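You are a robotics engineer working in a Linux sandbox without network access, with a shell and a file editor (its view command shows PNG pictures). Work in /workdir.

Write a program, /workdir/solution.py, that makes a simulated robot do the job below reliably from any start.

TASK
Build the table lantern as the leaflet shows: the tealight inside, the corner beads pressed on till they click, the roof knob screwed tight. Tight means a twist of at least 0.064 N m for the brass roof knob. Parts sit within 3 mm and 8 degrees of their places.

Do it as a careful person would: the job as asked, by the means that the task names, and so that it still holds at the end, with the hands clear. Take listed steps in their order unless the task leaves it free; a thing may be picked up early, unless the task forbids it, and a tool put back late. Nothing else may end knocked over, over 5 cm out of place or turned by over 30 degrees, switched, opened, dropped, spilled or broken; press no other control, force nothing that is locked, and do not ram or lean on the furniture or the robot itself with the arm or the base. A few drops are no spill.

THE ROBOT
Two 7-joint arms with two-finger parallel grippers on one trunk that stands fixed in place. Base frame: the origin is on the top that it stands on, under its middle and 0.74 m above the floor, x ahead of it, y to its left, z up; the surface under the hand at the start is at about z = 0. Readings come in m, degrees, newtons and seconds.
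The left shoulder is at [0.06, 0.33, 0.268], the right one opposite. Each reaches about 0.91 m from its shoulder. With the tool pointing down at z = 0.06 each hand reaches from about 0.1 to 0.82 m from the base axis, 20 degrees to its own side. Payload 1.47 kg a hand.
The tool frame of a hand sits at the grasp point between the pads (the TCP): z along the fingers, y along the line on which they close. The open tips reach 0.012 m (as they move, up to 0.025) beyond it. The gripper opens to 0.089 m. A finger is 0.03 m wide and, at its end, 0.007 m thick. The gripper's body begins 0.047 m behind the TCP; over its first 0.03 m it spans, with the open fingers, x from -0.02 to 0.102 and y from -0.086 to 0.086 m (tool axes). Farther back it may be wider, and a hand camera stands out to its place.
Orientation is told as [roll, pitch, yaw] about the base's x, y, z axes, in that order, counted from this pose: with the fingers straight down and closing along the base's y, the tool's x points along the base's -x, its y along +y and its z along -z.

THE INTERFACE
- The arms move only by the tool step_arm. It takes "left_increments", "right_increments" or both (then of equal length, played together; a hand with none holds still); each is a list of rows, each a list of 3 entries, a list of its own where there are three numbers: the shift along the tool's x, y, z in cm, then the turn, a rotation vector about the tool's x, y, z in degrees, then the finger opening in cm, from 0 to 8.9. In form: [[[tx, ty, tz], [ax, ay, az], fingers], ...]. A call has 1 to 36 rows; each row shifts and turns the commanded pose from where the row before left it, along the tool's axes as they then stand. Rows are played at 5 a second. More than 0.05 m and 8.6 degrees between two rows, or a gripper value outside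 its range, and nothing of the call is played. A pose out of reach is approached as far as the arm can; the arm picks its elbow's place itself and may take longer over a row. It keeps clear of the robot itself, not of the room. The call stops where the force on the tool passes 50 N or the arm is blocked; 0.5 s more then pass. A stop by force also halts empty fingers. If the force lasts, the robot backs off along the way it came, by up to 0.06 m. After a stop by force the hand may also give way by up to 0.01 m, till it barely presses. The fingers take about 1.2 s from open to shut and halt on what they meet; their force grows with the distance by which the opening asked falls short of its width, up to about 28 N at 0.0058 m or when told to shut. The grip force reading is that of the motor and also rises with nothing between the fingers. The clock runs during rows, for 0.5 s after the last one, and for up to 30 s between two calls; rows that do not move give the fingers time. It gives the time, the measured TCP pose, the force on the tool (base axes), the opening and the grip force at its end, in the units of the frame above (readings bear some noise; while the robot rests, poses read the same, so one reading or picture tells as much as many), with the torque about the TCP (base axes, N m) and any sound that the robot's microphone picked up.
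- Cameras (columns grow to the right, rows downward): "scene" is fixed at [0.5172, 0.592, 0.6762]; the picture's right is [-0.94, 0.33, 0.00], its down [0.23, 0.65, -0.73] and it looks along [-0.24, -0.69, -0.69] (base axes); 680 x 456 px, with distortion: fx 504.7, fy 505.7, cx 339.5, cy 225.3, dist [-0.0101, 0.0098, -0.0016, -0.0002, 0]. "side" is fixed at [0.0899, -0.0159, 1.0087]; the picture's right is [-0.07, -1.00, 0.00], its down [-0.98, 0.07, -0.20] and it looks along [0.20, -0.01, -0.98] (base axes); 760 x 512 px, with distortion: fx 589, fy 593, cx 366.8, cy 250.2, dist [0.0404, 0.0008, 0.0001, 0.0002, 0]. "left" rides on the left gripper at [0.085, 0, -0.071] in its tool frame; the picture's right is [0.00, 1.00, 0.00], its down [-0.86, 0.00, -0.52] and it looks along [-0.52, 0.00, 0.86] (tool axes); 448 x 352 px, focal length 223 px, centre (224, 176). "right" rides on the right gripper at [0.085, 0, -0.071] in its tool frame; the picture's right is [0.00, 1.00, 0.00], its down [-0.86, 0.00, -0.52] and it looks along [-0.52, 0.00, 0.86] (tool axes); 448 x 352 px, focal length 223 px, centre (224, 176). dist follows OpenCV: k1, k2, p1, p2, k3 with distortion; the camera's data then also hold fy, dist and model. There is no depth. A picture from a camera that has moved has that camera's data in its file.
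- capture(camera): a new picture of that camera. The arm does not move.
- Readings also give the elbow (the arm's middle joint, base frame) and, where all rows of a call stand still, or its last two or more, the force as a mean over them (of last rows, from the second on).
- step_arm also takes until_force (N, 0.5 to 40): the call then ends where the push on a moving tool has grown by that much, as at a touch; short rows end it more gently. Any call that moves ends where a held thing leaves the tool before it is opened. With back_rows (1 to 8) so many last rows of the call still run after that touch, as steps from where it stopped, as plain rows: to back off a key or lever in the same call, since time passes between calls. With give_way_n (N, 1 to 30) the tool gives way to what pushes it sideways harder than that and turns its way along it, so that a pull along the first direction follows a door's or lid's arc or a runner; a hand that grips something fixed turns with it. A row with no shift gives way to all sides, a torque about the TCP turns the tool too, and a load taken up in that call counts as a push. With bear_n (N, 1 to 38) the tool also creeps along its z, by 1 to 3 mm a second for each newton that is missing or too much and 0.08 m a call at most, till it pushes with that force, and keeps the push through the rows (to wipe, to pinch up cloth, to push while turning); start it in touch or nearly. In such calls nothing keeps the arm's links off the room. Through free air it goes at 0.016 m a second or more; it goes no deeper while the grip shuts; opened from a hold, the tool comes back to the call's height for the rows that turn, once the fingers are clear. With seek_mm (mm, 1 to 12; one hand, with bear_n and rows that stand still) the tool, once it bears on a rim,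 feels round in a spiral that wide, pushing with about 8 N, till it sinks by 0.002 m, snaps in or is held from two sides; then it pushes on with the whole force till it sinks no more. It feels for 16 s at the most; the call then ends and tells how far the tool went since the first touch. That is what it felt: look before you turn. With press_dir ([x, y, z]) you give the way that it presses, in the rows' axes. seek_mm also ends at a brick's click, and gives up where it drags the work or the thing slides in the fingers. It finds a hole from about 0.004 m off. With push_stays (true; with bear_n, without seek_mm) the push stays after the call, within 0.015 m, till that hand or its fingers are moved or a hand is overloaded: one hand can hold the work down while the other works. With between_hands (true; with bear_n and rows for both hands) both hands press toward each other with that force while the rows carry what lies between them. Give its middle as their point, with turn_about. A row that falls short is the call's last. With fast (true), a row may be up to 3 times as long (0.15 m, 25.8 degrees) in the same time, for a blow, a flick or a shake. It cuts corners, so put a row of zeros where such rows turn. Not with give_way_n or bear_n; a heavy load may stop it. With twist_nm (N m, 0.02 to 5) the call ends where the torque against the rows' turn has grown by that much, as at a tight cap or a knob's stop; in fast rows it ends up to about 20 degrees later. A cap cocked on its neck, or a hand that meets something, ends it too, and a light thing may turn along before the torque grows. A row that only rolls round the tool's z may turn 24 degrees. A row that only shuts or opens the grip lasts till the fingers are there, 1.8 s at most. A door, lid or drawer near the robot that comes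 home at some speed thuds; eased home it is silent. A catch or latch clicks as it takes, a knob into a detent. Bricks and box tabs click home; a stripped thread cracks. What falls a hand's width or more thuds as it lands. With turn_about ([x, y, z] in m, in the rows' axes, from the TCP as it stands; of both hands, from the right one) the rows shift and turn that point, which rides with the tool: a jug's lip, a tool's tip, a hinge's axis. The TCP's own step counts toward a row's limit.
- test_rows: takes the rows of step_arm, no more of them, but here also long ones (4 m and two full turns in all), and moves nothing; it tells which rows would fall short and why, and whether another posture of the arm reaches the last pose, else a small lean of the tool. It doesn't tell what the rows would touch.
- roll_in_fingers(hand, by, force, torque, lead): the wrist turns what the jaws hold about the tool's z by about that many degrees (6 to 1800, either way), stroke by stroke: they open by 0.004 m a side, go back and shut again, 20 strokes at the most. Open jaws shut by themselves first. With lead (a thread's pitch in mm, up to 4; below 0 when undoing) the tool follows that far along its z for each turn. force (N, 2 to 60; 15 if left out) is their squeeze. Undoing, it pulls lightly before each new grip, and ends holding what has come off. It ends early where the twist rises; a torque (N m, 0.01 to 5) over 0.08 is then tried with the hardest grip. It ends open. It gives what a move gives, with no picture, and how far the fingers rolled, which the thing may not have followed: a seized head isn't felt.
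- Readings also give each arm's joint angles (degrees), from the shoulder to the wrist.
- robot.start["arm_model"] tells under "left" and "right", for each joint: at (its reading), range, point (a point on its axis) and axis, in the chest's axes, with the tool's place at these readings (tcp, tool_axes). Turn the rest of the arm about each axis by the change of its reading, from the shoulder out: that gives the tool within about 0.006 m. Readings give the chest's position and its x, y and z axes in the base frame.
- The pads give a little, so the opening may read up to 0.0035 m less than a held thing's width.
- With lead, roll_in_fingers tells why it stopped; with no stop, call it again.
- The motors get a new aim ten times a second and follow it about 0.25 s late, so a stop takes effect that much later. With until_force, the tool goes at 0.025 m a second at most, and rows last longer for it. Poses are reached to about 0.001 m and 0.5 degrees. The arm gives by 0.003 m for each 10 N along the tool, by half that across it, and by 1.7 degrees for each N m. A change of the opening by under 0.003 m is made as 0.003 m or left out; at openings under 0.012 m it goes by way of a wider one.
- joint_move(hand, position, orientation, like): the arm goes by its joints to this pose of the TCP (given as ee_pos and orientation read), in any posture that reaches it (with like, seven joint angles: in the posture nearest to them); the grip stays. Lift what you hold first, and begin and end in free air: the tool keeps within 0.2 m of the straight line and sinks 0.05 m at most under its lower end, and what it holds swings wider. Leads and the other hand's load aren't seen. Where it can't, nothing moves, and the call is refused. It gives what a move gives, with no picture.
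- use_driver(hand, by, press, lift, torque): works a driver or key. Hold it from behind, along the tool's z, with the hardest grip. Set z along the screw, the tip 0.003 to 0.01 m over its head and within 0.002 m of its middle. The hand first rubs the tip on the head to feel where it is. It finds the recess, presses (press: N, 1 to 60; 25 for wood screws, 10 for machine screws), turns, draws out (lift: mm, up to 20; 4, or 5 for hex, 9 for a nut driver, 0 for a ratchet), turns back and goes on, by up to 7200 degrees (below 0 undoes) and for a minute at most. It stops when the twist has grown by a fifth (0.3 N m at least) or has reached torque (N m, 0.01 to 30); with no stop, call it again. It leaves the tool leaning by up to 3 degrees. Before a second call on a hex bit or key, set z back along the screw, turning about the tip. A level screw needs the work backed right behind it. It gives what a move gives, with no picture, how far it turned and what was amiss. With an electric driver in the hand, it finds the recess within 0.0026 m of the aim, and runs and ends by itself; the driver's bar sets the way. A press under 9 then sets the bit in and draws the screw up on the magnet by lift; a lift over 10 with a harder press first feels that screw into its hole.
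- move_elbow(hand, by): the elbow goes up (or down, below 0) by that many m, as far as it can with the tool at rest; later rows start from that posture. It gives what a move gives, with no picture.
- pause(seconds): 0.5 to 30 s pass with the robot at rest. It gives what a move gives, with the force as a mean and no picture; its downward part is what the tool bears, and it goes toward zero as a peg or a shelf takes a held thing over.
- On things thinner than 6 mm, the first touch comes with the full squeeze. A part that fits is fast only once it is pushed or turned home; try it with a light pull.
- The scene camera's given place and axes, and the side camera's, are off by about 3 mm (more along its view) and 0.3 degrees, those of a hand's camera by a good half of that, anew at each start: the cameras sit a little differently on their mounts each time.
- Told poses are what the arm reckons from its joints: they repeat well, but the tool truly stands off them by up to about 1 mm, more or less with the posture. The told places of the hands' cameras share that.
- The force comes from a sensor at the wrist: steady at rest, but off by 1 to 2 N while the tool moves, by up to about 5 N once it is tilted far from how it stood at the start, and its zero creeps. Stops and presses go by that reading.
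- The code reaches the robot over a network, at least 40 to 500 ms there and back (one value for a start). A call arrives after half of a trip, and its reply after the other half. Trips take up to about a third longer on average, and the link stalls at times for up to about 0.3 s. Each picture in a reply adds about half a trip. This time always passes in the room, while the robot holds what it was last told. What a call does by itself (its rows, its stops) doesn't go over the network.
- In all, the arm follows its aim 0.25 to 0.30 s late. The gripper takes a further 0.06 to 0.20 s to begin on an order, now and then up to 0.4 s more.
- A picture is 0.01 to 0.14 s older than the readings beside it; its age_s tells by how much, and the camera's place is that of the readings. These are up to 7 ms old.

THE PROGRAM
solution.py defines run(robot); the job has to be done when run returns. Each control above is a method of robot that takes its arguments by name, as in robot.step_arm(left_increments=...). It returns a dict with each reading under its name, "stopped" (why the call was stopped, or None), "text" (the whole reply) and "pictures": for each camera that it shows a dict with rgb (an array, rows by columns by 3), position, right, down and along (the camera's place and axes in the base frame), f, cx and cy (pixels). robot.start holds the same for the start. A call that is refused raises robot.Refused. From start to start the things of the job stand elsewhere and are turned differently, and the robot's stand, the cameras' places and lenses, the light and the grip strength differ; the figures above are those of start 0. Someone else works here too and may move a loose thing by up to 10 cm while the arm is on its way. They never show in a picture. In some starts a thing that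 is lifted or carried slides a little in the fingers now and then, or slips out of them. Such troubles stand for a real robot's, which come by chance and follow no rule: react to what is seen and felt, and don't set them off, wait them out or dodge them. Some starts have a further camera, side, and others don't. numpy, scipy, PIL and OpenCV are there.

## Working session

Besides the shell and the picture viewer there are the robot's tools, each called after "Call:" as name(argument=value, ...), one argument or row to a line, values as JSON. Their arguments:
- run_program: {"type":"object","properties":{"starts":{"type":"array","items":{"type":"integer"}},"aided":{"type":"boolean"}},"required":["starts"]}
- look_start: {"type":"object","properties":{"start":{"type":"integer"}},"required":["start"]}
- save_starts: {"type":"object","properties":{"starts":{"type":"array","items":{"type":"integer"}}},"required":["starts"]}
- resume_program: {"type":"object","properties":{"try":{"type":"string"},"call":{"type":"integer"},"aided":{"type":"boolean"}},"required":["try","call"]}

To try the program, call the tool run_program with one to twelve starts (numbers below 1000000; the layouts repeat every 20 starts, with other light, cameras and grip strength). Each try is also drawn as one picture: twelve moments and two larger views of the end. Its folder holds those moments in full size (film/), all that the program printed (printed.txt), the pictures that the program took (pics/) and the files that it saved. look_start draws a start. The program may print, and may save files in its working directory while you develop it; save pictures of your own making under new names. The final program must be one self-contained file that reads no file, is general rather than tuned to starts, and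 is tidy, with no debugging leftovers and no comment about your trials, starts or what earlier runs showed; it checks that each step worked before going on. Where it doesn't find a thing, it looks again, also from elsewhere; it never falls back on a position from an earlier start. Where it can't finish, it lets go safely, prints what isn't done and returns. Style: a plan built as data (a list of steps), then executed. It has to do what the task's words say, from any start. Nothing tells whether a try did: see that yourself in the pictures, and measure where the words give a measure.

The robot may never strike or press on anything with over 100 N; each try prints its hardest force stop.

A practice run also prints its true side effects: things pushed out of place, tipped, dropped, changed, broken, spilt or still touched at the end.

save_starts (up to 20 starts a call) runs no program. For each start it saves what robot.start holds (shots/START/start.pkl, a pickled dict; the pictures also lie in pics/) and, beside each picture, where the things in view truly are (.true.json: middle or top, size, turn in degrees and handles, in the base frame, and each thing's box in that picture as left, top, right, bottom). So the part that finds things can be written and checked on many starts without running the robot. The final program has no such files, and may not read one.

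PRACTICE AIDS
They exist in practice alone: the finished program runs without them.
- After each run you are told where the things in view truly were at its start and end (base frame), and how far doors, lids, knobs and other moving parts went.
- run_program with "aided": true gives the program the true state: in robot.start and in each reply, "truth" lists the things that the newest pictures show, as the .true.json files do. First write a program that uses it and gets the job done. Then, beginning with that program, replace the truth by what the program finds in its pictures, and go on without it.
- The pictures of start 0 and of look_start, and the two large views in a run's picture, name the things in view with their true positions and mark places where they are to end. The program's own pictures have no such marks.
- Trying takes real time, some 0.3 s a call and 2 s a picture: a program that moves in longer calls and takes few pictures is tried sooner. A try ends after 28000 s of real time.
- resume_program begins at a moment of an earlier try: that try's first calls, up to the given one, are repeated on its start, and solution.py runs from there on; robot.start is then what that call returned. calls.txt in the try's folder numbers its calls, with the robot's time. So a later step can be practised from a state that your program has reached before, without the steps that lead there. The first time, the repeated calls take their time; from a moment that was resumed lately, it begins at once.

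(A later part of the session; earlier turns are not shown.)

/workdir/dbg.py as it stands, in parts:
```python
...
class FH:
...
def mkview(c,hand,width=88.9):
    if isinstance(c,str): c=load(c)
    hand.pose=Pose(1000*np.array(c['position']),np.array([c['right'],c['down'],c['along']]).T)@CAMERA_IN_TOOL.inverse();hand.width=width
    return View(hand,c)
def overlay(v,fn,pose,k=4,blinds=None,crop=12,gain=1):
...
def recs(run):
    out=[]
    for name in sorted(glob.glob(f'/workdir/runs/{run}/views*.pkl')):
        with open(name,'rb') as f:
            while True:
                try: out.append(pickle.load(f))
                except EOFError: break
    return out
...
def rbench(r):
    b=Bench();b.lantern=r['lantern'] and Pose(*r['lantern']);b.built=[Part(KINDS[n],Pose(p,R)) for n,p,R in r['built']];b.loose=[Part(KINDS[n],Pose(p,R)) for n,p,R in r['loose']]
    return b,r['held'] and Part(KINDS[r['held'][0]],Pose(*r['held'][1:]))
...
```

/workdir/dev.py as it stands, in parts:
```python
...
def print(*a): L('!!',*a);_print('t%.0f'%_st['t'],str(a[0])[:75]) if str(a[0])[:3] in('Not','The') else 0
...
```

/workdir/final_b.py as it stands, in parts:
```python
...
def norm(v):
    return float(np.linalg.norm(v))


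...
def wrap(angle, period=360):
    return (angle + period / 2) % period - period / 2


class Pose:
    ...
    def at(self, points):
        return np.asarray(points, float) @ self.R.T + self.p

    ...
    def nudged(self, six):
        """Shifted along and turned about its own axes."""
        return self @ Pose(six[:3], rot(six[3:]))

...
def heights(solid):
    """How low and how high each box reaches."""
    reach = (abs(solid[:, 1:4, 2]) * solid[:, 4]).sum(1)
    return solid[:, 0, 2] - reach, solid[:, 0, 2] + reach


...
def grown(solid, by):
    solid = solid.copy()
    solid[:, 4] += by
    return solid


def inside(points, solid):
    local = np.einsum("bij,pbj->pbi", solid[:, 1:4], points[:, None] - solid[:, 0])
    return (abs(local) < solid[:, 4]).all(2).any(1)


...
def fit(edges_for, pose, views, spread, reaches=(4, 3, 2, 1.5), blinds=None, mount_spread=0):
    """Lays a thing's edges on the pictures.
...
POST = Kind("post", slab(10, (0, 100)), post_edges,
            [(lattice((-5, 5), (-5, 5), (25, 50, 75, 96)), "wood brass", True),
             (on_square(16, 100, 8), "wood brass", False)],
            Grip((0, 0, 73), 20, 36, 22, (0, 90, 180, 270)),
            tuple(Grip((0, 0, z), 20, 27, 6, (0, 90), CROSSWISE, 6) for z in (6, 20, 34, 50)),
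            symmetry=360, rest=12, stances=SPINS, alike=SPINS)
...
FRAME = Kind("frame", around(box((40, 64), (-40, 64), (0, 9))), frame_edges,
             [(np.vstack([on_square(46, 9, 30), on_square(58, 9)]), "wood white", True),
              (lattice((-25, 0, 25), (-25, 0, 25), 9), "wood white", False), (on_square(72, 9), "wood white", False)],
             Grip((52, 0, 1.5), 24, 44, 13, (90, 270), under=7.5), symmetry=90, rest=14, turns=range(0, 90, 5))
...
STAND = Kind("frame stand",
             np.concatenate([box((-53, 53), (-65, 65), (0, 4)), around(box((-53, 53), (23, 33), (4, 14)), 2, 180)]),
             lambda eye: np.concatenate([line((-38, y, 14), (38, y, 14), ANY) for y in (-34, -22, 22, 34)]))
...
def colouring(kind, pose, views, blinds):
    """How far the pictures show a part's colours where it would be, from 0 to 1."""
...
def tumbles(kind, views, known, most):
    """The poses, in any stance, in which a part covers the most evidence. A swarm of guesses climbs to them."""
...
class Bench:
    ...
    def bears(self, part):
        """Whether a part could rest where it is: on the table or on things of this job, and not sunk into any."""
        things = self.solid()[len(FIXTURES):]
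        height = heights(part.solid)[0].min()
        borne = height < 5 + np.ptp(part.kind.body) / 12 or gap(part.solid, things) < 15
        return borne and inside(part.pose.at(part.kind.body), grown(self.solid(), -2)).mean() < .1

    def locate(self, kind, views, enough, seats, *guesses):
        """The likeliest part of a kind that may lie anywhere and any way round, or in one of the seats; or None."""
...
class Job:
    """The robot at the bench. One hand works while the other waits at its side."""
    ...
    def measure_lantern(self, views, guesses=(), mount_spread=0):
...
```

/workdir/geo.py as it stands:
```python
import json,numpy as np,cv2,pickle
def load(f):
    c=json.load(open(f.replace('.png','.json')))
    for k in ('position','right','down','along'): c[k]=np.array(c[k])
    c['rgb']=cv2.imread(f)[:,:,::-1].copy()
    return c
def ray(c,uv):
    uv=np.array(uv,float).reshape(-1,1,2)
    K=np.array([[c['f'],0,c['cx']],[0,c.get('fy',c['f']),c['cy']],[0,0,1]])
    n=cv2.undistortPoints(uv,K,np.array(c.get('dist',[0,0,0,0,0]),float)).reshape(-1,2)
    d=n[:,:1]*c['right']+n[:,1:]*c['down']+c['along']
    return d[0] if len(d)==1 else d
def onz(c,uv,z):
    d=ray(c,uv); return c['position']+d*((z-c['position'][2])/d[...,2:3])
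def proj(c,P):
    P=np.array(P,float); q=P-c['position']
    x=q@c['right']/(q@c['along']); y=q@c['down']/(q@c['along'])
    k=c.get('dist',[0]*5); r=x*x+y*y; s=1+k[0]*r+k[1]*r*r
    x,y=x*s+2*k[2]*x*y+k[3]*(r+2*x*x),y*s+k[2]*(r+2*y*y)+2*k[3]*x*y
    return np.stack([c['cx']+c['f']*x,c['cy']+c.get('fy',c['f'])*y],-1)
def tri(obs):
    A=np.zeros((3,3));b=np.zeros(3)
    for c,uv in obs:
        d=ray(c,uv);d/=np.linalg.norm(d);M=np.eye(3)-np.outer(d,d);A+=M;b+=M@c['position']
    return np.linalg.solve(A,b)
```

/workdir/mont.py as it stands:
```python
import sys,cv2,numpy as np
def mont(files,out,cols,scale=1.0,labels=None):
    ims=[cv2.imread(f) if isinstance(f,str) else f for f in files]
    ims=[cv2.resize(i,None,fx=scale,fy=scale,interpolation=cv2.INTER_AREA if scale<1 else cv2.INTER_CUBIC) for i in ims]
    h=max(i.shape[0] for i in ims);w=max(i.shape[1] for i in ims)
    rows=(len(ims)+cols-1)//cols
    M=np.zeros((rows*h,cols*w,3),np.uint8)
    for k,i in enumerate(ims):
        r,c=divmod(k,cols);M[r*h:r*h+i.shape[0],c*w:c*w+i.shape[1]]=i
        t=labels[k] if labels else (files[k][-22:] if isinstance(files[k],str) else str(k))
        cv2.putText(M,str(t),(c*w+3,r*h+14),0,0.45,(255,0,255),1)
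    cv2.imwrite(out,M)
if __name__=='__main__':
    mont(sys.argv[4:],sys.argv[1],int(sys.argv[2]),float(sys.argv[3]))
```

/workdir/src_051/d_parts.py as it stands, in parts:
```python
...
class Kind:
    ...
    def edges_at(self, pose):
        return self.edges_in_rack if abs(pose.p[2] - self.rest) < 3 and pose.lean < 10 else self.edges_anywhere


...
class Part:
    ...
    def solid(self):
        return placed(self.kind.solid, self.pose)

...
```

```bash
cd /workdir; cmp solution.py final_b.py && echo same; ls runs/052_start182 runs/052_start182/pics | head -80 | tr '\n' ' '; cat pp.py
```

```text
same
runs/052_start182: calls.txt film film.png pics printed.txt solution.py  runs/052_start182/pics: 000_left.json 000_left.png 000_right.json 000_right.png 000_scene.json 000_scene.png 000_side.json 000_side.png 011_left.json 011_left.png 015_left.json 015_left.png 024_right.json 024_right.png 028_right.json 028_right.png 033_right.json 033_right.png 038_right.json 038_right.png 044_right.json 044_right.png 048_right.json 048_right.png 054_right.json 054_right.png 066_left.json 066_left.png 071_left.json 071_left.png 075_left.json 075_left.png 081_left.json 081_left.png 097_right.json 097_right.png 100_right.json 100_right.png 114_right.json 114_right.png 126_right.json 126_right.png 130_right.json 130_right.png 134_right.json 134_right.png 144_right.json 144_right.png 148_right.json 148_right.png 155_right.json 155_right.png 160_right.json 160_right.png 166_right.json 166_right.png 172_right.json 172_right.png 182_left.json 182_left.png 185_left.json 185_left.png 195_left.json 195_left.png 201_left.json 201_left.png 211_right.json 211_right.png 214_right.json 214_right.png 223_right.json # pp.py RUN START idx-expr cols scale : montage of a run's pics/ (hand captures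 in order)
import sys,glob,cv2
from mont import mont
F=sorted((f for f in glob.glob(f'runs/{sys.argv[1]}_start{sys.argv[2]}/pics/*.png') if '/000_' not in f),key=lambda f:int(f.split('/')[-1].split('_')[0]))
I=eval('['+sys.argv[3]+']')
mont([cv2.imread(F[i]) for i in I],'v/a.png',int(sys.argv[4]),float(sys.argv[5]),[f"{i%len(F)} {F[i].split('/')[-1][:-4]}" for i in I])
```

View /workdir/runs/052_start182/film.png

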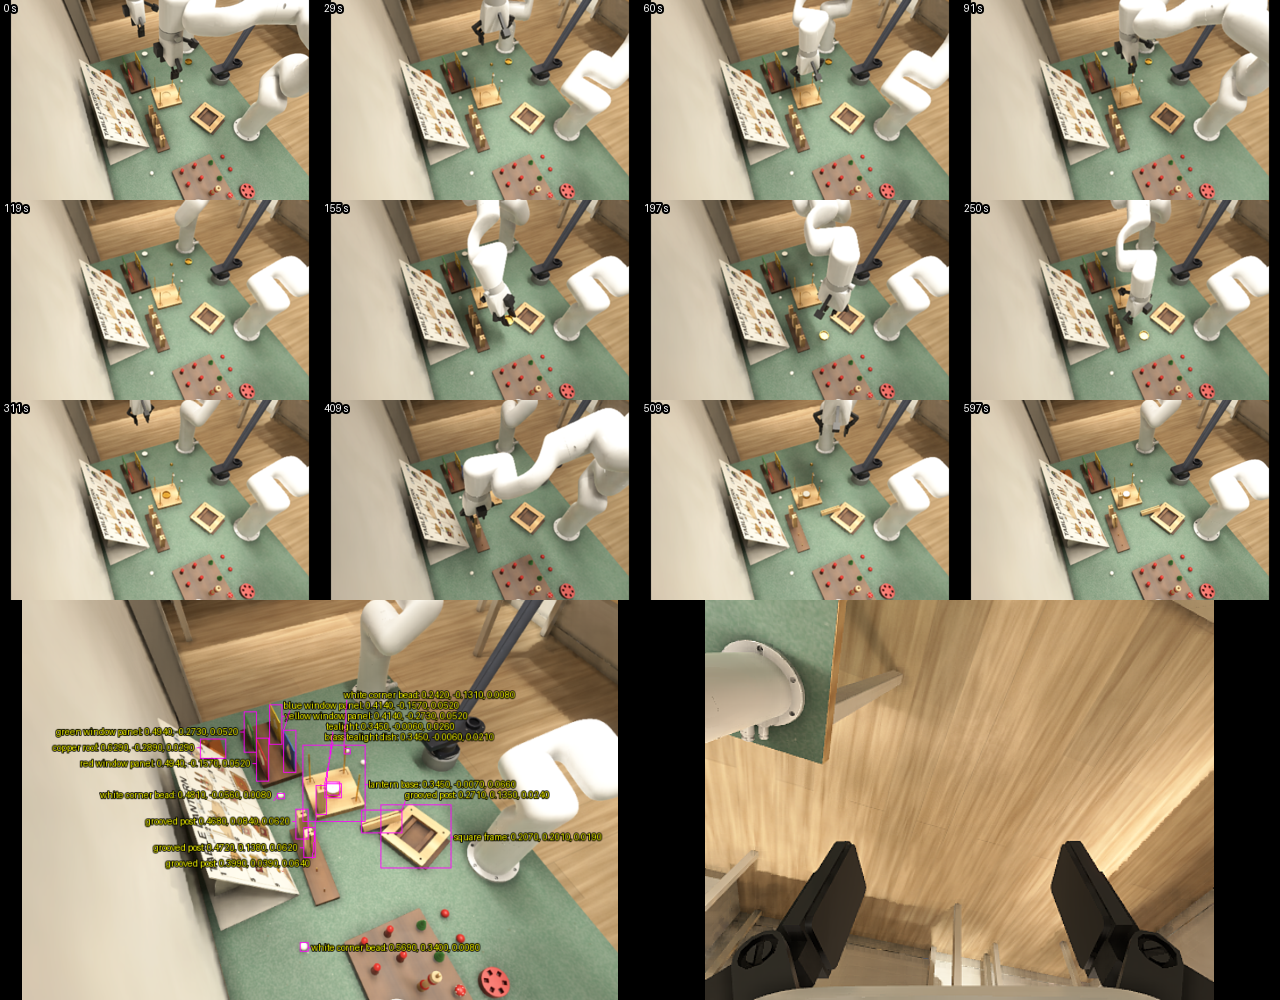

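```bash
cd /workdir && cat dbg.py; cat src/e_find.py; ls runs/052_start182/pics/*.png | tail -22 | xargs -n1 basename | tr '\n' ' '
```

```text
import glob,types,pickle,time
for f in sorted(glob.glob('/workdir/src/[a-g]_*.py')): exec(open(f).read())
from geo import load
from mont import mont
np.set_printoptions(precision=2,suppress=True,linewidth=170)
class FH:
    def __init__(s,mount=None): s.mount=np.zeros(6) if mount is None else np.array(mount,float);s.dazzled=np.False_
def mkview(c,hand,width=88.9):
    if isinstance(c,str): c=load(c)
    hand.pose=Pose(1000*np.array(c['position']),np.array([c['right'],c['down'],c['along']]).T)@CAMERA_IN_TOOL.inverse();hand.width=width
    return View(hand,c)
def overlay(v,fn,pose,k=4,blinds=None,crop=12,gain=1):
    im=cv2.resize(np.clip(v.image[:,:,::-1]*gain,0,255).astype(np.uint8),None,fx=k,fy=k,interpolation=cv2.INTER_CUBIC)
    E=placed(fn(pose.inverse().at(v.camera.p)),pose);P0=v.pixels(E[:,0]);E=E[v.sees(E[:,0],blinds)]
    if not len(E): return im[:50,:50]
    q,n,ok=v.match(E,1.5);ok=ok>8;P=v.pixels(E[:,0])
    for a,b,o in zip(P,q,ok): cv2.circle(im,tuple(np.round((a+.5)*k-.5).astype(int).tolist()),1,(255,0,0) if o and norm(a-b)<.7 else (0,0,255),-1)
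    if crop is None: return im
    a=np.maximum((P.min(0)-crop)*k,0).astype(int);b=((P.max(0)+crop)*k).astype(int)
    return im[a[1]:b[1],a[0]:b[0]]
def six(p): return np.r_[p.p,turn_of(rz(-p.yaw)@p.R)[:2],wrap(p.yaw)]
def recs(run):
    out=[]
    for name in sorted(glob.glob(f'/workdir/runs/{run}/views*.pkl')):
        with open(name,'rb') as f:
            while True:
                try: out.append(pickle.load(f))
                except EOFError: break
    return out
def rview(r,H=None):
    H=H or FH(r['mount']);H.pose=Pose(*r['tool']);H.width=r['width'];return View(H,r)
def sheet(R,cols=4,scale=1,idx=None):
    idx=range(len(R)) if idx is None else idx
    mont([R[i]['rgb'][:,:,::-1].copy() for i in idx],'v/a.png',cols,scale,[f"{i} {R[i]['tag']}" for i in idx])
CAMERA_IN_TOOL = Pose((85, 0, -71), np.array([[0, -.8556, -.5176], [1, 0, 0], [0, -.5176, .8556]]))
KINDS={k.name:k for k in (BASE,DISH,TEALIGHT,POST,RED,YELLOW,GREEN,BLUE,FRAME,BEAD,ROOF,KNOB,RACK,LEAFLET,STAND,SLOTS)}
def rbench(r):
    b=Bench();b.lantern=r['lantern'] and Pose(*r['lantern']);b.built=[Part(KINDS[n],Pose(p,R)) for n,p,R in r['built']];b.loose=[Part(KINDS[n],Pose(p,R)) for n,p,R in r['loose']]
    return b,r['held'] and Part(KINDS[r['held'][0]],Pose(*r['held'][1:]))
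def crop(r,x0,y0,x1,y1,k=3): return cv2.resize(r['rgb'][y0:y1,x0:x1,::-1].copy(),None,fx=k,fy=k,interpolation=cv2.INTER_CUBIC)
def rjob(r,mount=None):
    j=Job.__new__(Job);v=rview(r,FH(mount) if mount is not None else None);j.hands=[v.hand];j.bench,j.held=rbench(r);return j,v
_fit0=fit;SH=[]
def fit(*a,**k):
    r=_fit0(*a,**k);SH.append((r[1],r[0]));return r
def best(): return max(SH,key=lambda a:a[0])
def moves(run):
    out=[]
    with open(glob.glob(f'/workdir/runs/{run}/moves.pkl')[0],'rb') as f:
        while True:
            try: out.append(pickle.load(f))
            except EOFError: return out
def tsix(p): return np.r_[p.p,turn_of(rz(-p.yaw)@p.R@TOOL_DOWN)[:2],wrap(p.yaw)]
def showmoves(run,t0,t1):
    for m in moves(run):
        if t0<=m['t']<=t1: print('%.0f'%m['t'],m['side'][0],'goal',tsix(Pose(*m['goal'])).round(1) if m['goal'] else None,'got',tsix(Pose(*m['pose'])).round(1),m['k'],(m['stopped'] or '')[:30],'F',m['F'],'w %.1f'%m['w'],'q',np.round(m['q']).astype(int),m['elb'].round())
def sm(run,t0,t1):
    for m in moves(run):
        if t0<=m['t']<=t1: print('%.0f'%m['t'],m['side'][0],'goal',tsix(Pose(*m['goal'])).round(0).astype(int) if m['goal'] else None,'got',tsix(Pose(*m['pose'])).round(0).astype(int),*[f'{k[:5]}={v}' for k,v in m['k'].items() if v is not None],'STOP' if m['stopped'] else '','F',m['F'],'w %.0f'%m['w'],'q7 %.0f'%m['q'][6])


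# ---------------------------------------------------------------- finding by colour

CELL, RIM = 3.0, 80
GRID = lattice(np.arange(-60 - RIM * CELL, 720 + RIM * CELL, CELL),
               np.arange(-700 - RIM * CELL, 460 + RIM * CELL, CELL), 0)
GRID = GRID.reshape(-1, len(set(GRID[:, 0])), 3)
PLACES = GRID[RIM:-RIM, RIM:-RIM]


def shares(layers, points):
    """For each place on the table, the share of the points that fall on set cells of their layers."""
    rows, columns = PLACES.shape[:2]
    total = np.zeros((rows, columns), np.uint8)
    for (x, y), layer in zip(np.rint(points[:, :2] / CELL).astype(int) + RIM, layers):
        total += layer[y:y + rows, x:x + columns]
    return total.astype(np.float32) / len(points)


def likeness(kind, views):
    """For each place the turn at which the pictures show the kind's signs best, and how well.

    Felt that any picture shows through the part speaks against it.
    """
    @functools.cache
    def seen(view, z):
        return view.colours[view.spots(GRID + (z + kind.rest) * UP)]

    @functools.cache
    def layer(view, z, colours, wanted):
        return np.uint8((seen(view, z) > 0) & ((seen(view, z) & bits_of(colours) > 0) == wanted))

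    def share(view, yaw, points, colours, wanted=True):
        return shares([layer(view, round(z), colours, wanted) for z in points[:, 2]], points @ rz(yaw).T)

    body, results = kind.signs[0][0], []
    for yaw in kind.turns:
        scores = [np.prod([share(view, yaw, *sign) / np.maximum(share(view, yaw, sign[0], "any"), .8)
                           for sign in kind.signs], 0) for view in views]
        sightings = sum(share(view, yaw, body, "any") for view in views)
        see_through = np.max([share(view, yaw, body, "felt") for view in views], 0)
        results.append((np.max(scores, 0) + sum(scores) / np.maximum(sightings, 1)) / 2 * (1 - see_through))
    return np.take(kind.turns, np.argmax(results, 0)), np.max(results, 0)


def candidates(kind, views, most):
    """The poses at which the pictures show the kind's colours best, each with its likeness."""
    yaws, scores = (a.ravel() for a in likeness(kind, views))
    places = PLACES.reshape(-1, 3) + kind.rest * UP
    for _ in range(most):
        best = scores.argmax()
        if scores[best] < .2:
            return
        distance = np.linalg.norm(places - places[best], axis=1)
        weight = np.maximum(scores - .85 * scores[best], 0) * (distance < 10)
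        yield upright(*(weight @ places / weight.sum()), yaws[best]), scores[best]
        scores[distance < 22] = 0


def evidence(kind, view, known):
    """How much each pixel speaks for a part: a patch of its colours, not too wide, that no known thing explains."""
    own = np.uint8(view.colours & bits_of(kind.signs[0][1]) > 0)
    if kind.motif:
        cv2.drawContours(own, cv2.findContours(own, cv2.RETR_EXTERNAL, cv2.CHAIN_APPROX_NONE)[0], -1, 1, cv2.FILLED)
    width = max(kind.grip.width, 2 * np.median(kind.solid[0, 4])) * view.focal / view.camera.p[2]
    wide = cv2.morphologyEx(own, cv2.MORPH_OPEN, np.ones((int(2.5 * width) | 1,) * 2))
    boards = (heights(known)[1] < 19) & (known[:, 4].max(1) > 30)
    felt, explained = view.colours & bits_of("felt") > own, view.covered(known[~boards]) | (wide > 0)
    speaks = np.select([felt, view.colours == 0, explained],
                       [-1, 0, (1 if kind.vivid else .3) * own - .15], 1.5 * own - .5)
    return cv2.GaussianBlur(speaks, (0, 0), .8)


def colouring(kind, pose, views, blinds):
    """How far the pictures show a part's colours where it would be, from 0 to 1."""
    points, colours = pose.at(kind.filling), kind.signs[0][1]
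    seen = [(view, points[view.sees(points, blinds)]) for view in views]
    own, pale = (np.concatenate([view.shows(points, names)[0] for view, points in seen] + [[0]]).mean()
                 for names in (colours, colours + " wood white"))
    return min(pale, .5 + 2 * own)


def tumbles(kind, views, known, most):
    """The poses, in any stance, in which a part covers the most evidence. A swarm of guesses climbs to them."""
    maps, chance = [evidence(kind, view, known) for view in views], np.random.default_rng(0)
    body = kind.filling - kind.middle
    faces = np.prod(np.ptp(kind.body, axis=0) + 3) / (np.ptp(kind.body, axis=0) + 3)

    def score(places, turns):
        points, total = places[:, None] + body @ turns.swapaxes(1, 2), 0
        for view, layer in zip(views, maps):
            sight = (places - view.camera.p)[:, None] @ turns
            area = abs(sight[:, 0]) @ faces / np.maximum(np.linalg.norm(sight, axis=(1, 2)), 100) ** 3
            total += layer[view.spots(points)].mean(1) * area * view.camera.p[2] ** 2 / faces.max()
        return total / len(views) - .02 * np.maximum(-points[..., 2].min(1), 0)

    room = np.vstack([TABLE + z * UP for z in (5, 18, 35, 60, 95, 128)])
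    weight = np.maximum(sum(layer[view.spots(room)] for view, layer in zip(views, maps)), 1e-2) ** 3
    on_a_face = Rotation.create_group("O").as_matrix()
    resting = chance.choice([rz(yaw) for yaw in range(90)], 4000) @ chance.choice(on_a_face, 4000)
    turns = np.concatenate([resting, Rotation.random(4000, random_state=0).as_matrix()])
    places = chance.choice(room, 8000, p=weight / weight.sum()) - (turns @ chance.choice(body, 8000)[..., None])[..., 0]
    scores = score(places, turns)
    for size in np.geomspace(1, .06, 120):
        keep = np.argsort(-scores)[:600]
        places, turns, scores = places[keep], turns[keep], scores[keep]
        steps = size * chance.normal(size=(600, 6)) * chance.random((600, 1))
        trial = places + 14 * steps[:, :3], Rotation.from_rotvec(.6 * steps[:, 3:]).as_matrix() @ turns
        gain = score(*trial) - scores
        for now, then in zip((places, turns, scores), (*trial, scores + gain)):
            now[gain > 0] = then[gain > 0]
    for _ in range(most):
        best = scores.argmax()
        if scores[best] > .05:
            yield Pose(places[best], turns[best] if kind.symmetry else None) @ Pose(-kind.middle)
        scores[np.linalg.norm(places - places[best], axis=1) < 8 + np.ptp(kind.body) / 5] = 0


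def groove_turn(view, post, trust):
    """The quarter turn that makes a post's -x and -y the sides that show a notch in its top; trust favours none."""
    side = np.vstack([lattice((-8.6, -7), (-.9, .9), 100), lattice(-7.5, (-5.5, 5.5), 100)])
    colours = view.samples(post.at([side @ rz(turn).T for turn in (0, 90, 180, 270)]))
    plain = colours[:, 4:].mean(1, keepdims=True)
    notch = np.sort(np.linalg.norm(colours[:, :4] - plain, axis=2))[:, 2:].mean(1) / np.linalg.norm(plain, axis=(1, 2))
    return 90 * np.argmax(notch + np.roll(notch, -1) + (trust, 0, 0, 0))


def rail_turn(views, frame):
    """The quarter turn that lays a frame's x along the rails that show through it."""
    fits = [(view, *fit(FRAME.edges, frame, [view], (4, 4, 0, 0, 0, 5))) for view in views]
    return max((0, 90), key=lambda turn: sum(
        view.agreement(placed(STAND.edges(view.camera.p), pose.at_height(0) @ upright(0, 0, 0, turn)))
        for view, pose, share in fits if share > .6))


HOLE_AXES = np.array([rz(bearing) @ rot((0, tilt, 0)) for tilt in range(0, 121, 8) for bearing in range(0, 360, 8)])


def hole_way(views, part):
    """The way in which a ball's dark hole faces, or None if no picture shows it."""
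    flat = part.kind.radius - 1.5
    middle, dark, seen = part.pose.at(part.kind.middle), 0, 0
    for view in views:
        light = view.samples(middle + np.vstack([on_ring(.8, flat, 4), on_ring(4, flat, 8)]) @ HOLE_AXES.swapaxes(1, 2))
        light = light.sum(2) + 30
        weight = np.clip(3 * HOLE_AXES[:, :, 2] @ (view.camera.p - middle) / norm(view.camera.p - middle) - .9, 0, 1)
        dark, seen = dark + weight * (1 - light[:, :4].mean(1) / np.sort(light[:, 4:])[:, 1]), seen + weight
    score = dark / np.maximum(seen, 1)
    return HOLE_AXES[np.argmax(score), :, 2] if np.max(score) > .2 else None


def as_it_lies(kind, pose, views):
    """The part that fills a shape, with what the pictures tell about which way up it is."""
    if kind.radius:
        part = Part(kind, Pose(pose.at(kind.middle) - kind.middle))
        return replace(part, hole=hole_way(views, part))
    if kind.motif and pose.lean > 15:
        spots = [[kind.motif, vec(*kind.motif) * (-1, 1, 1)]]
        pose = max((pose, kind.turned(pose, (0, 180, 0))),
                   key=lambda pose: sum(view.samples(pose.at(spots)).min(2).sum() for view in views))
    return Part(kind, pose if pose.lean > 2 else upright(*pose.p, pose.yaw))
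277_left.png 290_left.png 294_left.png 299_left.png 305_left.png 310_left.png 316_left.png 320_left.png 324_left.png 332_right.png 336_right.png 340_right.png 344_right.png 348_right.png 352_right.png 360_left.png 364_left.png 368_left.png 372_left.png 380_right.png 384_right.png 388_right.png 
```

```bash
cd /workdir && sed -n 100,116p runs/052_start182/calls.txt | cut -c1-160; sed -n 62,130p src/c_view.py; grep -n "^POST" -A6 src/d_parts.py; sed -n 44,64p src/d_parts.py
```

```text
100 169.9 s step_arm
101 173.6 s step_arm
102 179.4 s step_arm
103 179.5 s capture
104 180.0 s test_rows
105 180.1 s test_rows
106 180.9 s step_arm
107 181.0 s capture
108 182.2 s step_arm
109 186.8 s step_arm
110 186.9 s capture
111 189.1 s step_arm
112 190.8 s step_arm
113 192.1 s step_arm
114 193.3 s step_arm
115 197.0 s step_arm
116 197.9 s step_arm
    """The outline of a ball as the eye sees it."""
    toward = (eye - middle) / norm(eye - middle)
    across = rz(heading(toward))[:, 1]
    return ring(middle, radius * (1 + .5 * (radius / norm(eye - middle)) ** 2), tint, 28,
                np.stack([across, np.cross(toward, across), toward], 1))


# Hue, saturation and brightness, once the table's felt has set the white balance.
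COLOURS = {"felt": ((72, 160), (.1, .34), (50, 225)),
           "wood": ((28, 70), (.07, .78), (135, 999)),
           "white": ((-60, 300), (0, .22), (160, 999)),
           "copper": ((14, 33), (.5, 1), (70, 999)),
           "brass": ((30, 58), (.45, 1), (50, 999)),
           "red": ((-20, 14), (.55, 1), (50, 999)),
           "yellow": ((37, 62), (.44, 1), (90, 999)),
           "green": ((72, 150), (.24, 1), (45, 999)),
           "blue": ((200, 250), (.25, 1), (45, 999)),
           "any": ((-60, 300), (0, 1), (0, 9999))}
FELT, FELT_CHROMA = vec(128, 150, 123), 42
TABLE = lattice(np.arange(-40, 720, 4), np.arange(-680, 440, 4), 0)


def bits_of(colours):
    return sum(1 << list(COLOURS).index(name) for name in set(colours.split()))


class View:
    """A picture of a hand's camera."""

    def __init__(self, hand, picture):
        self.hand = hand
        self.image = picture["rgb"].astype(np.float32)
        u, _, v = np.linalg.svd(np.array([picture["right"], picture["down"], picture["along"]]).T)
        self.told = Pose(1000 * np.array(picture["position"]), u @ v)
        self.focal, self.middle = picture["f"], vec(picture["cx"] - .5, picture["cy"] - .5)
        self.tool = hand.pose
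        self.fingers = placed(fingers(hand.width), hand.pose)

    def colours(self):
        """For each pixel one bit per colour; no bit on the border and on the gripper."""
        image = cv2.GaussianBlur(self.image, (3, 3), .6) + 1
        shown = np.zeros(image.shape[:2], np.uint8)
        shown[1:-18, 1:-1] = 1
        for block in self.fingers:
            cv2.fillConvexPoly(shown, cv2.convexHull(np.int32(self.pixels(corners(block)) + .5)), 0)
        spots = self.spots(TABLE)
        table = np.vstack([image[spots][shown[spots] > 0], FELT])
        greenness = table[:, 1] / table[:, 0]
        felt = np.median(table[greenness >= np.percentile(greenness, 60)], 0)
        hsv = cv2.cvtColor(np.float32(image * FELT / felt), cv2.COLOR_RGB2HSV)
        hsv[..., 0] = (hsv[..., 0] + 60) % 360 - 60
        bits = sum(((hsv >= np.transpose(limits)[0]) & (hsv <= np.transpose(limits)[1])).all(2) << bit
                   for bit, limits in enumerate(COLOURS.values()))
        felt = bits & bits_of("felt")
        bits = np.where(felt & (hsv[..., 1] * hsv[..., 2] < FELT_CHROMA), bits_of("felt any"), bits - felt)
        yellowish = (image[..., 1] > 245) & (image[..., 1] > image[..., 2] + 50)
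        glare = bits_of("wood white any") + bits_of("yellow brass" if self.hand.dazzled else "yellow") * yellowish
        bits = np.where(np.median(image, 2) > 235, glare | bits & bits_of("yellow"), bits)
        pale_felt = self.hand.dazzled & (image.min(2) > 150) & (image[..., 1] > image[..., 0] + 4)
        return np.where(pale_felt, bits_of("felt any"), bits) * shown

    def washed_out(self):
        """Which pixels of an overexposed camera are too bright to show anything."""
        return self.hand.dazzled & (cv2.erode(self.image[..., 0], np.ones((5, 5))) > 240)

    @property
    def camera(self):
155:POST = Kind("post", slab(10, (0, 100)), post_edges,
156-            [(lattice((-5, 5), (-5, 5), (25, 50, 75, 96)), "wood brass", True),
157-             (on_square(16, 100, 8), "wood brass", False)],
158-            Grip((0, 0, 73), 20, 36, 22, (0, 90, 180, 270)),
159-            tuple(Grip((0, 0, z), 20, 27, 6, (0, 90), CROSSWISE, 6) for z in (6, 20, 34, 50)),
160-            symmetry=360, rest=12, stances=SPINS, alike=SPINS)
161-RED, YELLOW = panel("red", (1, -1, 0), (18, 0, 63)), panel("yellow", (0, 1, -1), (0, 0, 72))
    radius: float = 0      # of a ball, which stands on a flat that has the hole in it

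    def body(self):
        """Points all through it, out to its corners."""
        return np.vstack([points_in(block, lattice(*[np.linspace(-1, 1, 4)] * 3)) for block in grown(self.solid, -1.5)])

    def filling(self):
        """Points spread evenly through it."""
        steps = 2 * (np.arange(90)[:, None] * (.755, .414, .570) % 1) - 1
        return np.array([points_in(block, step) for block, step in zip(itertools.cycle(grown(self.solid, -1)), steps)])

    @property
    def middle(self):
        return (self.body.min(0) + self.body.max(0)) / 2

    def turned(self, pose, turn):
        """A pose turned about the part's middle."""
        return pose @ Pose(self.middle, rot(turn)) @ Pose(-self.middle)
```

```bash
cd /workdir && cat > t76.py <<'E'
from dbg import *
import json
F=sorted(f for f in glob.glob('runs/052_start182/pics/*.png') if int(f.split('/')[-1][:3])>=290)
H=FH()
V=[mkview(f,H) for f in F]
for f,v in zip(F,V): print(f[-13:],v.tool.p.round(),round(wrap(v.tool.yaw)),end='; ')
R=[r for r in recs('050_start162') if r['tag'].startswith('post 2') and r['held']]
b,h=rbench(R[0]);print([(p.kind.name,p.pose.p.round()) for p in b.loose if p.kind in(POST,FRAME,STAND)],[p.pose.p for p in b.built])
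E
python t76.py; python pp.py 052 182 "-19,-18,-17,-16,-15,-14" 3 .95
```

```text
/290_left.png [290. 104. 307.] 76; /294_left.png [292. 106. 307.] -164; /299_left.png [209. 130. 144.] 8; /305_left.png [274.  77. 144.] 93; /310_left.png [332. 142. 144.] -177; /316_left.png [273. 200. 144.] -92; /320_left.png [231. 129. 379.] 120; /324_left.png [ 230. -101.  379.] 120; 332_right.png [231. -20. 380.] -120; 336_right.png [ 232. -250.  379.] -120; 340_right.png [ 231. -480.  379.] -120; 344_right.png [401. -18. 379.] -60; 348_right.png [ 400. -249.  380.] -60; 352_right.png [ 400. -479.  379.] -60; /360_left.png [400. 128. 379.] 60; /364_left.png [ 399. -101.  379.] 60; /368_left.png [320. 128. 379.] 90; /372_left.png [ 321. -101.  379.] 90; 380_right.png [321. -19. 379.] -90; 384_right.png [ 321. -249.  379.] -90; 388_right.png [ 321. -479.  380.] -90; [('frame', array([209., 201.,  14.])), ('post', array([468.,  83.,  12.])), ('post', array([472., 137.,  12.])), ('frame stand', array([209., 201.,   0.]))] [array([0., 0., 0.]), array([ 0.,  0., 14.]), array([ 0.,  0., 16.]), array([50., 50., 14.])]
```

View /workdir/v/a.png

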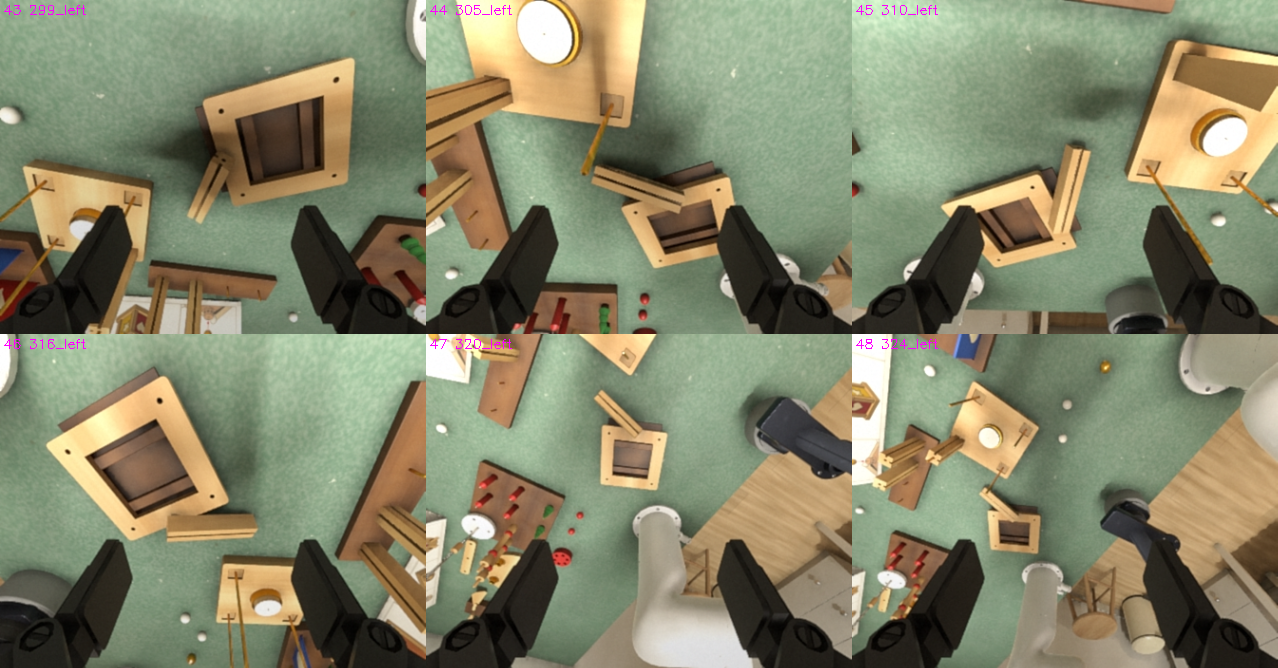

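```bash
cd /workdir && cat > t76.py <<'E'
from dbg import *
A=sorted(glob.glob('runs/052_start182/pics/*.png'))
num=lambda f:int(f.split('/')[-1][:3])
HL,HR=FH(),FH()
V={num(f):mkview(f,HL if 'left' in f else HR) for f in A if num(f)>=290 or 36<num(f)<85}
R=[r for r in recs('050_start162') if r['tag'].startswith('post 2') and r['held']]
b,h=rbench(R[0])
j=Job.__new__(Job);j.bench=b;built=b.built;b.built=built[:1]
for H,ids in((HL,(66,71,75,81)),(HR,(38,44,48,54))):
    H.held=None;j.hands=[H];j.measure_lantern([V[i] for i in ids],mount_spread=1.7);print(H.mount)
b.built=built;j.hands=[HL];j.measure_lantern([V[310]])
def show(p): return p and (p.pose.at(POST.middle).round(1),round(p.pose.lean),p.pose.R[:,2])
if __name__=='__main__':
    p=b.locate(POST,[V[290],V[294]],.35,());print('first',show(p))
    known=b.solid()[1:]
    for ids,g in(((299,305,310,316),[p.pose]),((320,324,332,336,340),[]),((344,348,352,360,364),[]),((368,372,380,384,388),[])):
        SH.clear();vs=[V[i] for i in ids]
        q=b.locate(POST,vs,.5 if g else .35,(),*g);print(ids,show(q))
        for s,pose in sorted(SH,key=lambda a:-a[0]*(norm(a[1].at(POST.middle)-(271,135,24))<30))[:4]:
            part=Part(POST,pose)
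            print('   %.2f'%s,show(part),'col %.2f'%colouring(POST,pose,vs,grown(known,-2)),'bears',b.bears(part),'h %.1f'%heights(part.solid)[0].min(),'in %.2f'%inside(pose.at(POST.body),grown(b.solid(),-2)).mean())
E
python t76.py; sed -n 130,234p src/c_view.py; grep -n "def post_edges" -A14 src/d_parts.py; grep -n "def edges_at" -A14 src/d_parts.py
```

```text
[ 1.04  0.47  1.01  0.   -0.07 -0.05]
[-1.06  0.54 -0.7  -0.01  0.09  0.04]
first (array([255.1, 137.6,  28. ]), 81, array([-0.97,  0.18,  0.15]))
(299, 305, 310, 316) (array([253. , 138. ,  28.3]), 77, array([-0.96,  0.18,  0.22]))
   0.50 (array([253. , 138. ,  28.3]), 77, array([-0.96,  0.18,  0.22])) col 0.95 bears True h 4.8 in 0.00
   0.41 (array([254.6, 137.6,  26.6]), 80, array([-0.97,  0.17,  0.17])) col 0.98 bears True h 6.3 in 0.00
   0.38 (array([270.3, 133.1,  25.4]), 74, array([-0.95,  0.13,  0.28])) col 0.98 bears True h 1.7 in 0.00
   0.37 (array([256.5, 140. ,  25.9]), 77, array([-0.96,  0.18,  0.23])) col 0.95 bears True h 2.2 in 0.02
(320, 324, 332, 336, 340) None
   0.00 (array([ 305.5, -643. ,   62. ]), 0, array([0., 0., 1.])) col 0.85 bears True h 12.0 in 0.00
   0.00 (array([ 305.5, -643. ,   62. ]), 0, array([0., 0., 1.])) col 0.87 bears True h 12.0 in 0.00
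   0.00 (array([ 305.5, -643. ,   62. ]), 0, array([0., 0., 1.])) col 0.84 bears True h 12.0 in 0.00
   0.00 (array([ 305.5, -643. ,   62. ]), 0, array([0., 0., 1.])) col 0.81 bears True h 12.0 in 0.00
(344, 348, 352, 360, 364) None
   0.23 (array([ 454. , -461.7,   62. ]), 0, array([ 0., -0.,  1.])) col 0.99 bears True h 12.0 in 0.00
   0.29 (array([ 453.5, -461.1,   62. ]), 0, array([ 0., -0.,  1.])) col 0.99 bears True h 12.0 in 0.00
   0.30 (array([ 451.4, -458.2,   62. ]), 0, array([-0.,  0.,  1.])) col 0.98 bears True h 12.0 in 0.00
   0.29 (array([ 451.6, -461. ,   62. ]), 0, array([ 0., -0.,  1.])) col 0.99 bears True h 12.0 in 0.00
(368, 372, 380, 384, 388) None
   0.00 (array([ 574.3, -276.7,   62. ]), 0, array([0., 0., 1.])) col 0.73 bears True h 12.0 in 0.00
   0.00 (array([ 574.3, -276.7,   62. ]), 0, array([0., 0., 1.])) col 0.69 bears True h 12.0 in 0.00
   0.00 (array([ 574.3, -276.7,   62. ]), 0, array([0., 0., 1.])) col 0.71 bears True h 12.0 in 0.00
   0.00 (array([ 574.3, -276.7,   62. ]), 0, array([0., 0., 1.])) col 0.71 bears True h 12.0 in 0.00
    def camera(self):
        return self.told.nudged(self.hand.mount)

    def pixels(self, points, camera=None):
        seen = (camera or self.camera).inverse().at(points)
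        return self.middle + self.focal * seen[..., :2] / np.maximum(seen[..., 2:], 1)

    def spots(self, points):
        """The rows and columns of the pixels nearest to the points."""
        pixels = np.clip(self.pixels(points) + .5, 0, vec(*self.image.shape[1::-1]) - 1).astype(int)
        return pixels[..., 1], pixels[..., 0]

    def samples(self, points):
        """The picture's red, green and blue at rows of points."""
        return cv2.remap(self.image, self.pixels(points).astype(np.float32), None, cv2.INTER_LINEAR)

    def shows(self, points, colours):
        """Which points the picture shows in one of the colours, and which it shows at all."""
        bits = self.colours[self.spots(points)]
        return bits & bits_of(colours) > 0, bits > 0

    def sees(self, points, blinds=None):
        """Which points are in the picture and not behind the fingers or the blinds."""
        pixels = self.pixels(points)
        inside = ((pixels > 3) & (pixels < vec(*self.image.shape[1::-1]) - (4, 18))).all(1)
        solid = self.fingers if blinds is None else np.concatenate([self.fingers, blinds])
        return inside & ~hidden(points, self.camera.p, solid)

    def covered(self, solid):
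        """Which pixels show the solid."""
        rows, columns = self.image.shape[:2]
        rays = (lattice(np.arange(1.5, columns, 4), np.arange(1.5, rows, 4), self.focal) - (*self.middle, 0)) * 4
        return hidden(self.camera.at(rays), self.camera.p, solid).reshape(rows // 4, -1).repeat(4, 0).repeat(4, 1)

    def match(self, edges, reach):
        """For each sample the nearest strong edge: its pixel, its normal and its strength."""
        pixels = self.pixels(edges[:, 0])
        along = self.pixels(edges[:, 0] + .1 * edges[:, 1]) - pixels
        along /= np.linalg.norm(along, axis=1)[:, None] + 1e-12
        out = along[:, ::-1] * (-1, 1)
        steps = np.arange(-reach - 1, reach + 1.01, .25)
        grid = (pixels[:, None, None] + steps[:, None, None] * out[:, None, None]
                + vec(-.8, 0, .8)[:, None] * along[:, None, None]).reshape(len(edges), -1, 2)
        profile = cv2.remap(self.image, grid.astype(np.float32), None, cv2.INTER_CUBIC,
                            borderMode=cv2.BORDER_REPLICATE).reshape(len(edges), -1, 3, 3).mean(2)
        hue, tint, steps = profile / (profile.sum(2, keepdims=True) + 30), edges[:, 2], steps[3:-3]
        fall = profile[:, :-6] - profile[:, 6:]
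        right_hue = np.einsum("psc,pc->ps", hue[:, :-6] - hue[:, 6:], tint) + ~tint.any(1)[:, None]
        right_hue = np.clip(15 * cv2.dilate(right_hue, np.ones((1, 7))) - .2, 0, 1)
        strength = np.where(tint.sum(1)[:, None], np.einsum("psc,pc->ps", fall, tint),
                            .7 * np.linalg.norm(fall, axis=2) * right_hue)
        before, here, after = strength[:, :-2], strength[:, 1:-1], strength[:, 2:]
        peaks = np.where((here >= before) & (here > after), here, 0)
        best = np.arange(len(edges)), np.argmax(peaks * np.exp(-.5 * (steps[1:-1] / reach) ** 2), 1)
        bend = np.minimum(before[best] - 2 * here[best] + after[best], -1e-6)
        offset = steps[1:-1][best[1]] + np.clip((before[best] - after[best]) / bend / 8, -.25, .25)
        return pixels + offset[:, None] * out, out, peaks[best]

    def agreement(self, edges):
        """How clearly the picture has edges right at the samples, from 0 to 1."""
        edges = edges[self.sees(edges[:, 0])]
        return np.sqrt(np.minimum(self.match(edges, 2)[2] / 40, 1)).mean() if len(edges) else 0


def fit(edges_for, pose, views, spread, reaches=(4, 3, 2, 1.5), blinds=None, mount_spread=0):
    """Lays a thing's edges on the pictures.

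    Gives its pose and the share of its visible edges that are where they belong. With a
    mount_spread it also learns how the camera sits on the hand.
    """
    spread = np.r_[spread, mount_spread * vec(1, 1, 1, .1, .1, .1), .3]
    free = np.flatnonzero(spread)
    hand, x, share = views[0].hand, np.zeros(13), 0.0
    mounts = {view.hand: view.hand.mount for view in views}
    for reach in reaches:
        now, matches, visible = pose.nudged(x[:6]), [], 0
        for view in views:
            edges = edges_for(now.inverse().at(view.camera.p))
            edges = edges[view.sees(now.at(edges[:, 0]), blinds)]
            if len(edges):
                pixels, out, strength = view.match(placed(edges, now), reach)
                found = strength > 8
                visible += np.where(found | ~view.washed_out[view.spots(now.at(edges[:, 0]))], 1, .3).sum()
                matches.append((view, edges[found], pixels[found], out[found]))
        if sum(len(match[1]) for match in matches) < 8:
            share = 0.0
            break

        def misses(x):
            at = pose.nudged(x[:6])
            return np.concatenate([
                ((view.pixels(at.at(edges[:, 0]), view.told.nudged(mounts[view.hand] + x[6:12])) - pixels) * out).sum(1)
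                + x[12] for view, edges, pixels, out in matches])

        for _ in range(3):
            miss = misses(x)
            slope = np.stack([(misses(x + 1e-3 * np.eye(13)[k]) - miss) / 1e-3 for k in free], 1)
            weight = 2 / (1 + (4 * miss / reach) ** 2) ** 1.5
            prior = 1 / spread[free] ** 2
            x[free] -= np.linalg.solve(slope.T @ (slope * weight[:, None]) + np.diag(prior),
                                       slope.T @ (weight * miss) + prior * x[free])
        hand.mount = mounts[hand] + x[6:12]
        share = (abs(misses(x)) < .7).sum() / visible
    hand.mount = hand.mount if share > .6 else mounts[hand]
    return pose.nudged(x[:6]), share
104:def post_edges(eye):
105-    top = np.concatenate([line((10, a, 100), (10, b, 100), ANY, 1.2) for a, b in ((-9, -3), (3, 9))])
106-    sides = outline(eye, POST.solid, ANY, 6)
107-    if eye[2] < 130:
108-        return sides
109-    return np.concatenate([around(top), hole(ring((0, 0, 100), 2.4, REDDER, 16)), sides[sides[:, 0, 2] < 99.9]])
110-
111-
112-def frame_edges(eye):
113-    return np.concatenate([square(64, 9, REDDER, 6), hole(square(40, 9, REDDER, 4)),
114-                           around(hole(ring((ROD, ROD, 9), 2.5, REDDER, 12)))])
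115-
116-
117-def roof_edges(eye):
118-    """An eave shows as an edge only where the slope above it faces the eye."""
77:    def edges_at(self, pose):
78-        return self.edges_in_rack if abs(pose.p[2] - self.rest) < 3 and pose.lean < 10 else self.edges_anywhere
79-
80-
81-def slab(half, zs):
82-    return box((-half, half), (-half, half), zs)
83-
84-
85-def on_ring(radius, z, count=16):
86-    return ring((0, 0, z), radius, ANY, count)[:, 0]
87-
88-
89-def on_disc(radius, z):
90-    return np.vstack([on_ring(radius, z, 8), on_ring(radius / 2, z, 4)])
91-
```

```bash
cd /workdir && grep -n "^SPINS\|SPINS *=" src/d_parts.py; sed -n 66,76p src/d_parts.py; cat > t77.py <<'E'
from t76 import *
vs=[V[i] for i in (299,305,310,316)];known=b.solid()[1:]
T=list(tumbles(POST,vs,grown(known,2),5))
for t in T: print('tumble',show(Part(POST,t)),t.R[2,:2])
g=min(T,key=lambda t:norm(t.at(POST.middle)-(271,135,24)))
res=[]
for roll in (0,22,45,67):
  for s in (-16,-8,0,8,16):
    guess=g.nudged((0,0,s,0,0,roll))
    pose,share=fit(POST.edges_at(guess),guess,vs,(4,4,4,5,5,5),(6,4,3,2,1.5),grown(known,-.6));res.append((share,pose))
    print(roll,s,'%.2f'%share,pose.at(POST.middle).round(),pose.R[2],end=' | ' if s<16 else '\n')
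res.sort(key=lambda a:-a[0])
tr=max(res,key=lambda a:a[0]*(norm(a[1].at(POST.middle)-(271,135,24))<6))
ims=[cv2.resize(overlay(v,POST.edges_anywhere,p,4,grown(known,-.6),crop=18),(320,320)) for p in (res[0][1],tr[1]) for v in vs]
mont(ims,'v/a.png',4,1,['']*8)
E
python t77.py
```

```text
8:SPINS = tuple(lattice(0, 0, (0, 22.5, 45, 67.5)))
        """A pose in which the part nearly lies on a face, made to lie on it."""
        face = np.round(pose.R[2])
        return self.turned(pose, np.degrees(np.cross(face, pose.R[2]))) if norm(face - pose.R[2]) < .03 else pose

    def edges_in_rack(self, eye):
        edges = self.edges(eye)
        return edges[edges[:, 0, 2] > self.sunk]

    def edges_anywhere(self, eye):
        return self.edges(eye) * vec(1, 1, self.vivid)[:, None]

[ 1.04  0.47  1.01  0.   -0.07 -0.05]
[-1.06  0.54 -0.7  -0.01  0.09  0.04]
tumble (array([272.9, 131.3,  26.7]), 102, array([ 0.97, -0.08, -0.21])) [ 0.9  -0.37]
tumble (array([242.4, 136.1,  29.5]), 89, array([ 0.99, -0.15,  0.02])) [-0.91  0.42]
tumble (array([268.1, 165.3,  24.4]), 91, array([ 0.28, -0.96, -0.02])) [-0.98  0.17]
0 -16 0.26 [259. 134.  29.] [ 0.9  -0.34 -0.28] | 0 -8 0.31 [269. 133.  26.] [ 0.82 -0.51 -0.24] | 0 0 0.85 [271. 135.  24.] [ 0.91 -0.33 -0.24] | 0 8 0.65 [278. 134.  22.] [ 0.91 -0.33 -0.24] | 0 16 0.66 [288. 132.  20.] [ 0.91 -0.33 -0.24]
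22 -16 0.23 [258. 134.  28.] [ 0.73 -0.65 -0.2 ] | 22 -8 0.36 [269. 134.  25.] [ 0.73 -0.65 -0.22] | 22 0 0.60 [271. 135.  25.] [ 0.88 -0.42 -0.22] | 22 8 0.37 [280. 132.  25.] [ 0.75 -0.63 -0.19] | 22 16 0.29 [290. 131.  21.] [ 0.84 -0.52 -0.15]
45 -16 0.20 [259. 134.  31.] [ 0.44 -0.86 -0.26] | 45 -8 0.34 [268. 134.  26.] [ 0.39 -0.9  -0.22] | 45 0 0.36 [270. 134.  24.] [ 0.41 -0.89 -0.2 ] | 45 8 0.37 [280. 133.  25.] [ 0.44 -0.87 -0.22] | 45 16 0.41 [287. 132.  22.] [ 0.53 -0.81 -0.25]
67 -16 0.24 [258. 134.  31.] [-0.02 -0.98 -0.22] | 67 -8 0.39 [268. 134.  25.] [-0.12 -0.95 -0.29] | 67 0 0.46 [270. 133.  27.] [-0.13 -0.95 -0.28] | 67 8 0.35 [278. 132.  23.] [-0.02 -0.96 -0.29] | 67 16 0.39 [286. 130.  23.] [-0.07 -0.97 -0.24]
```

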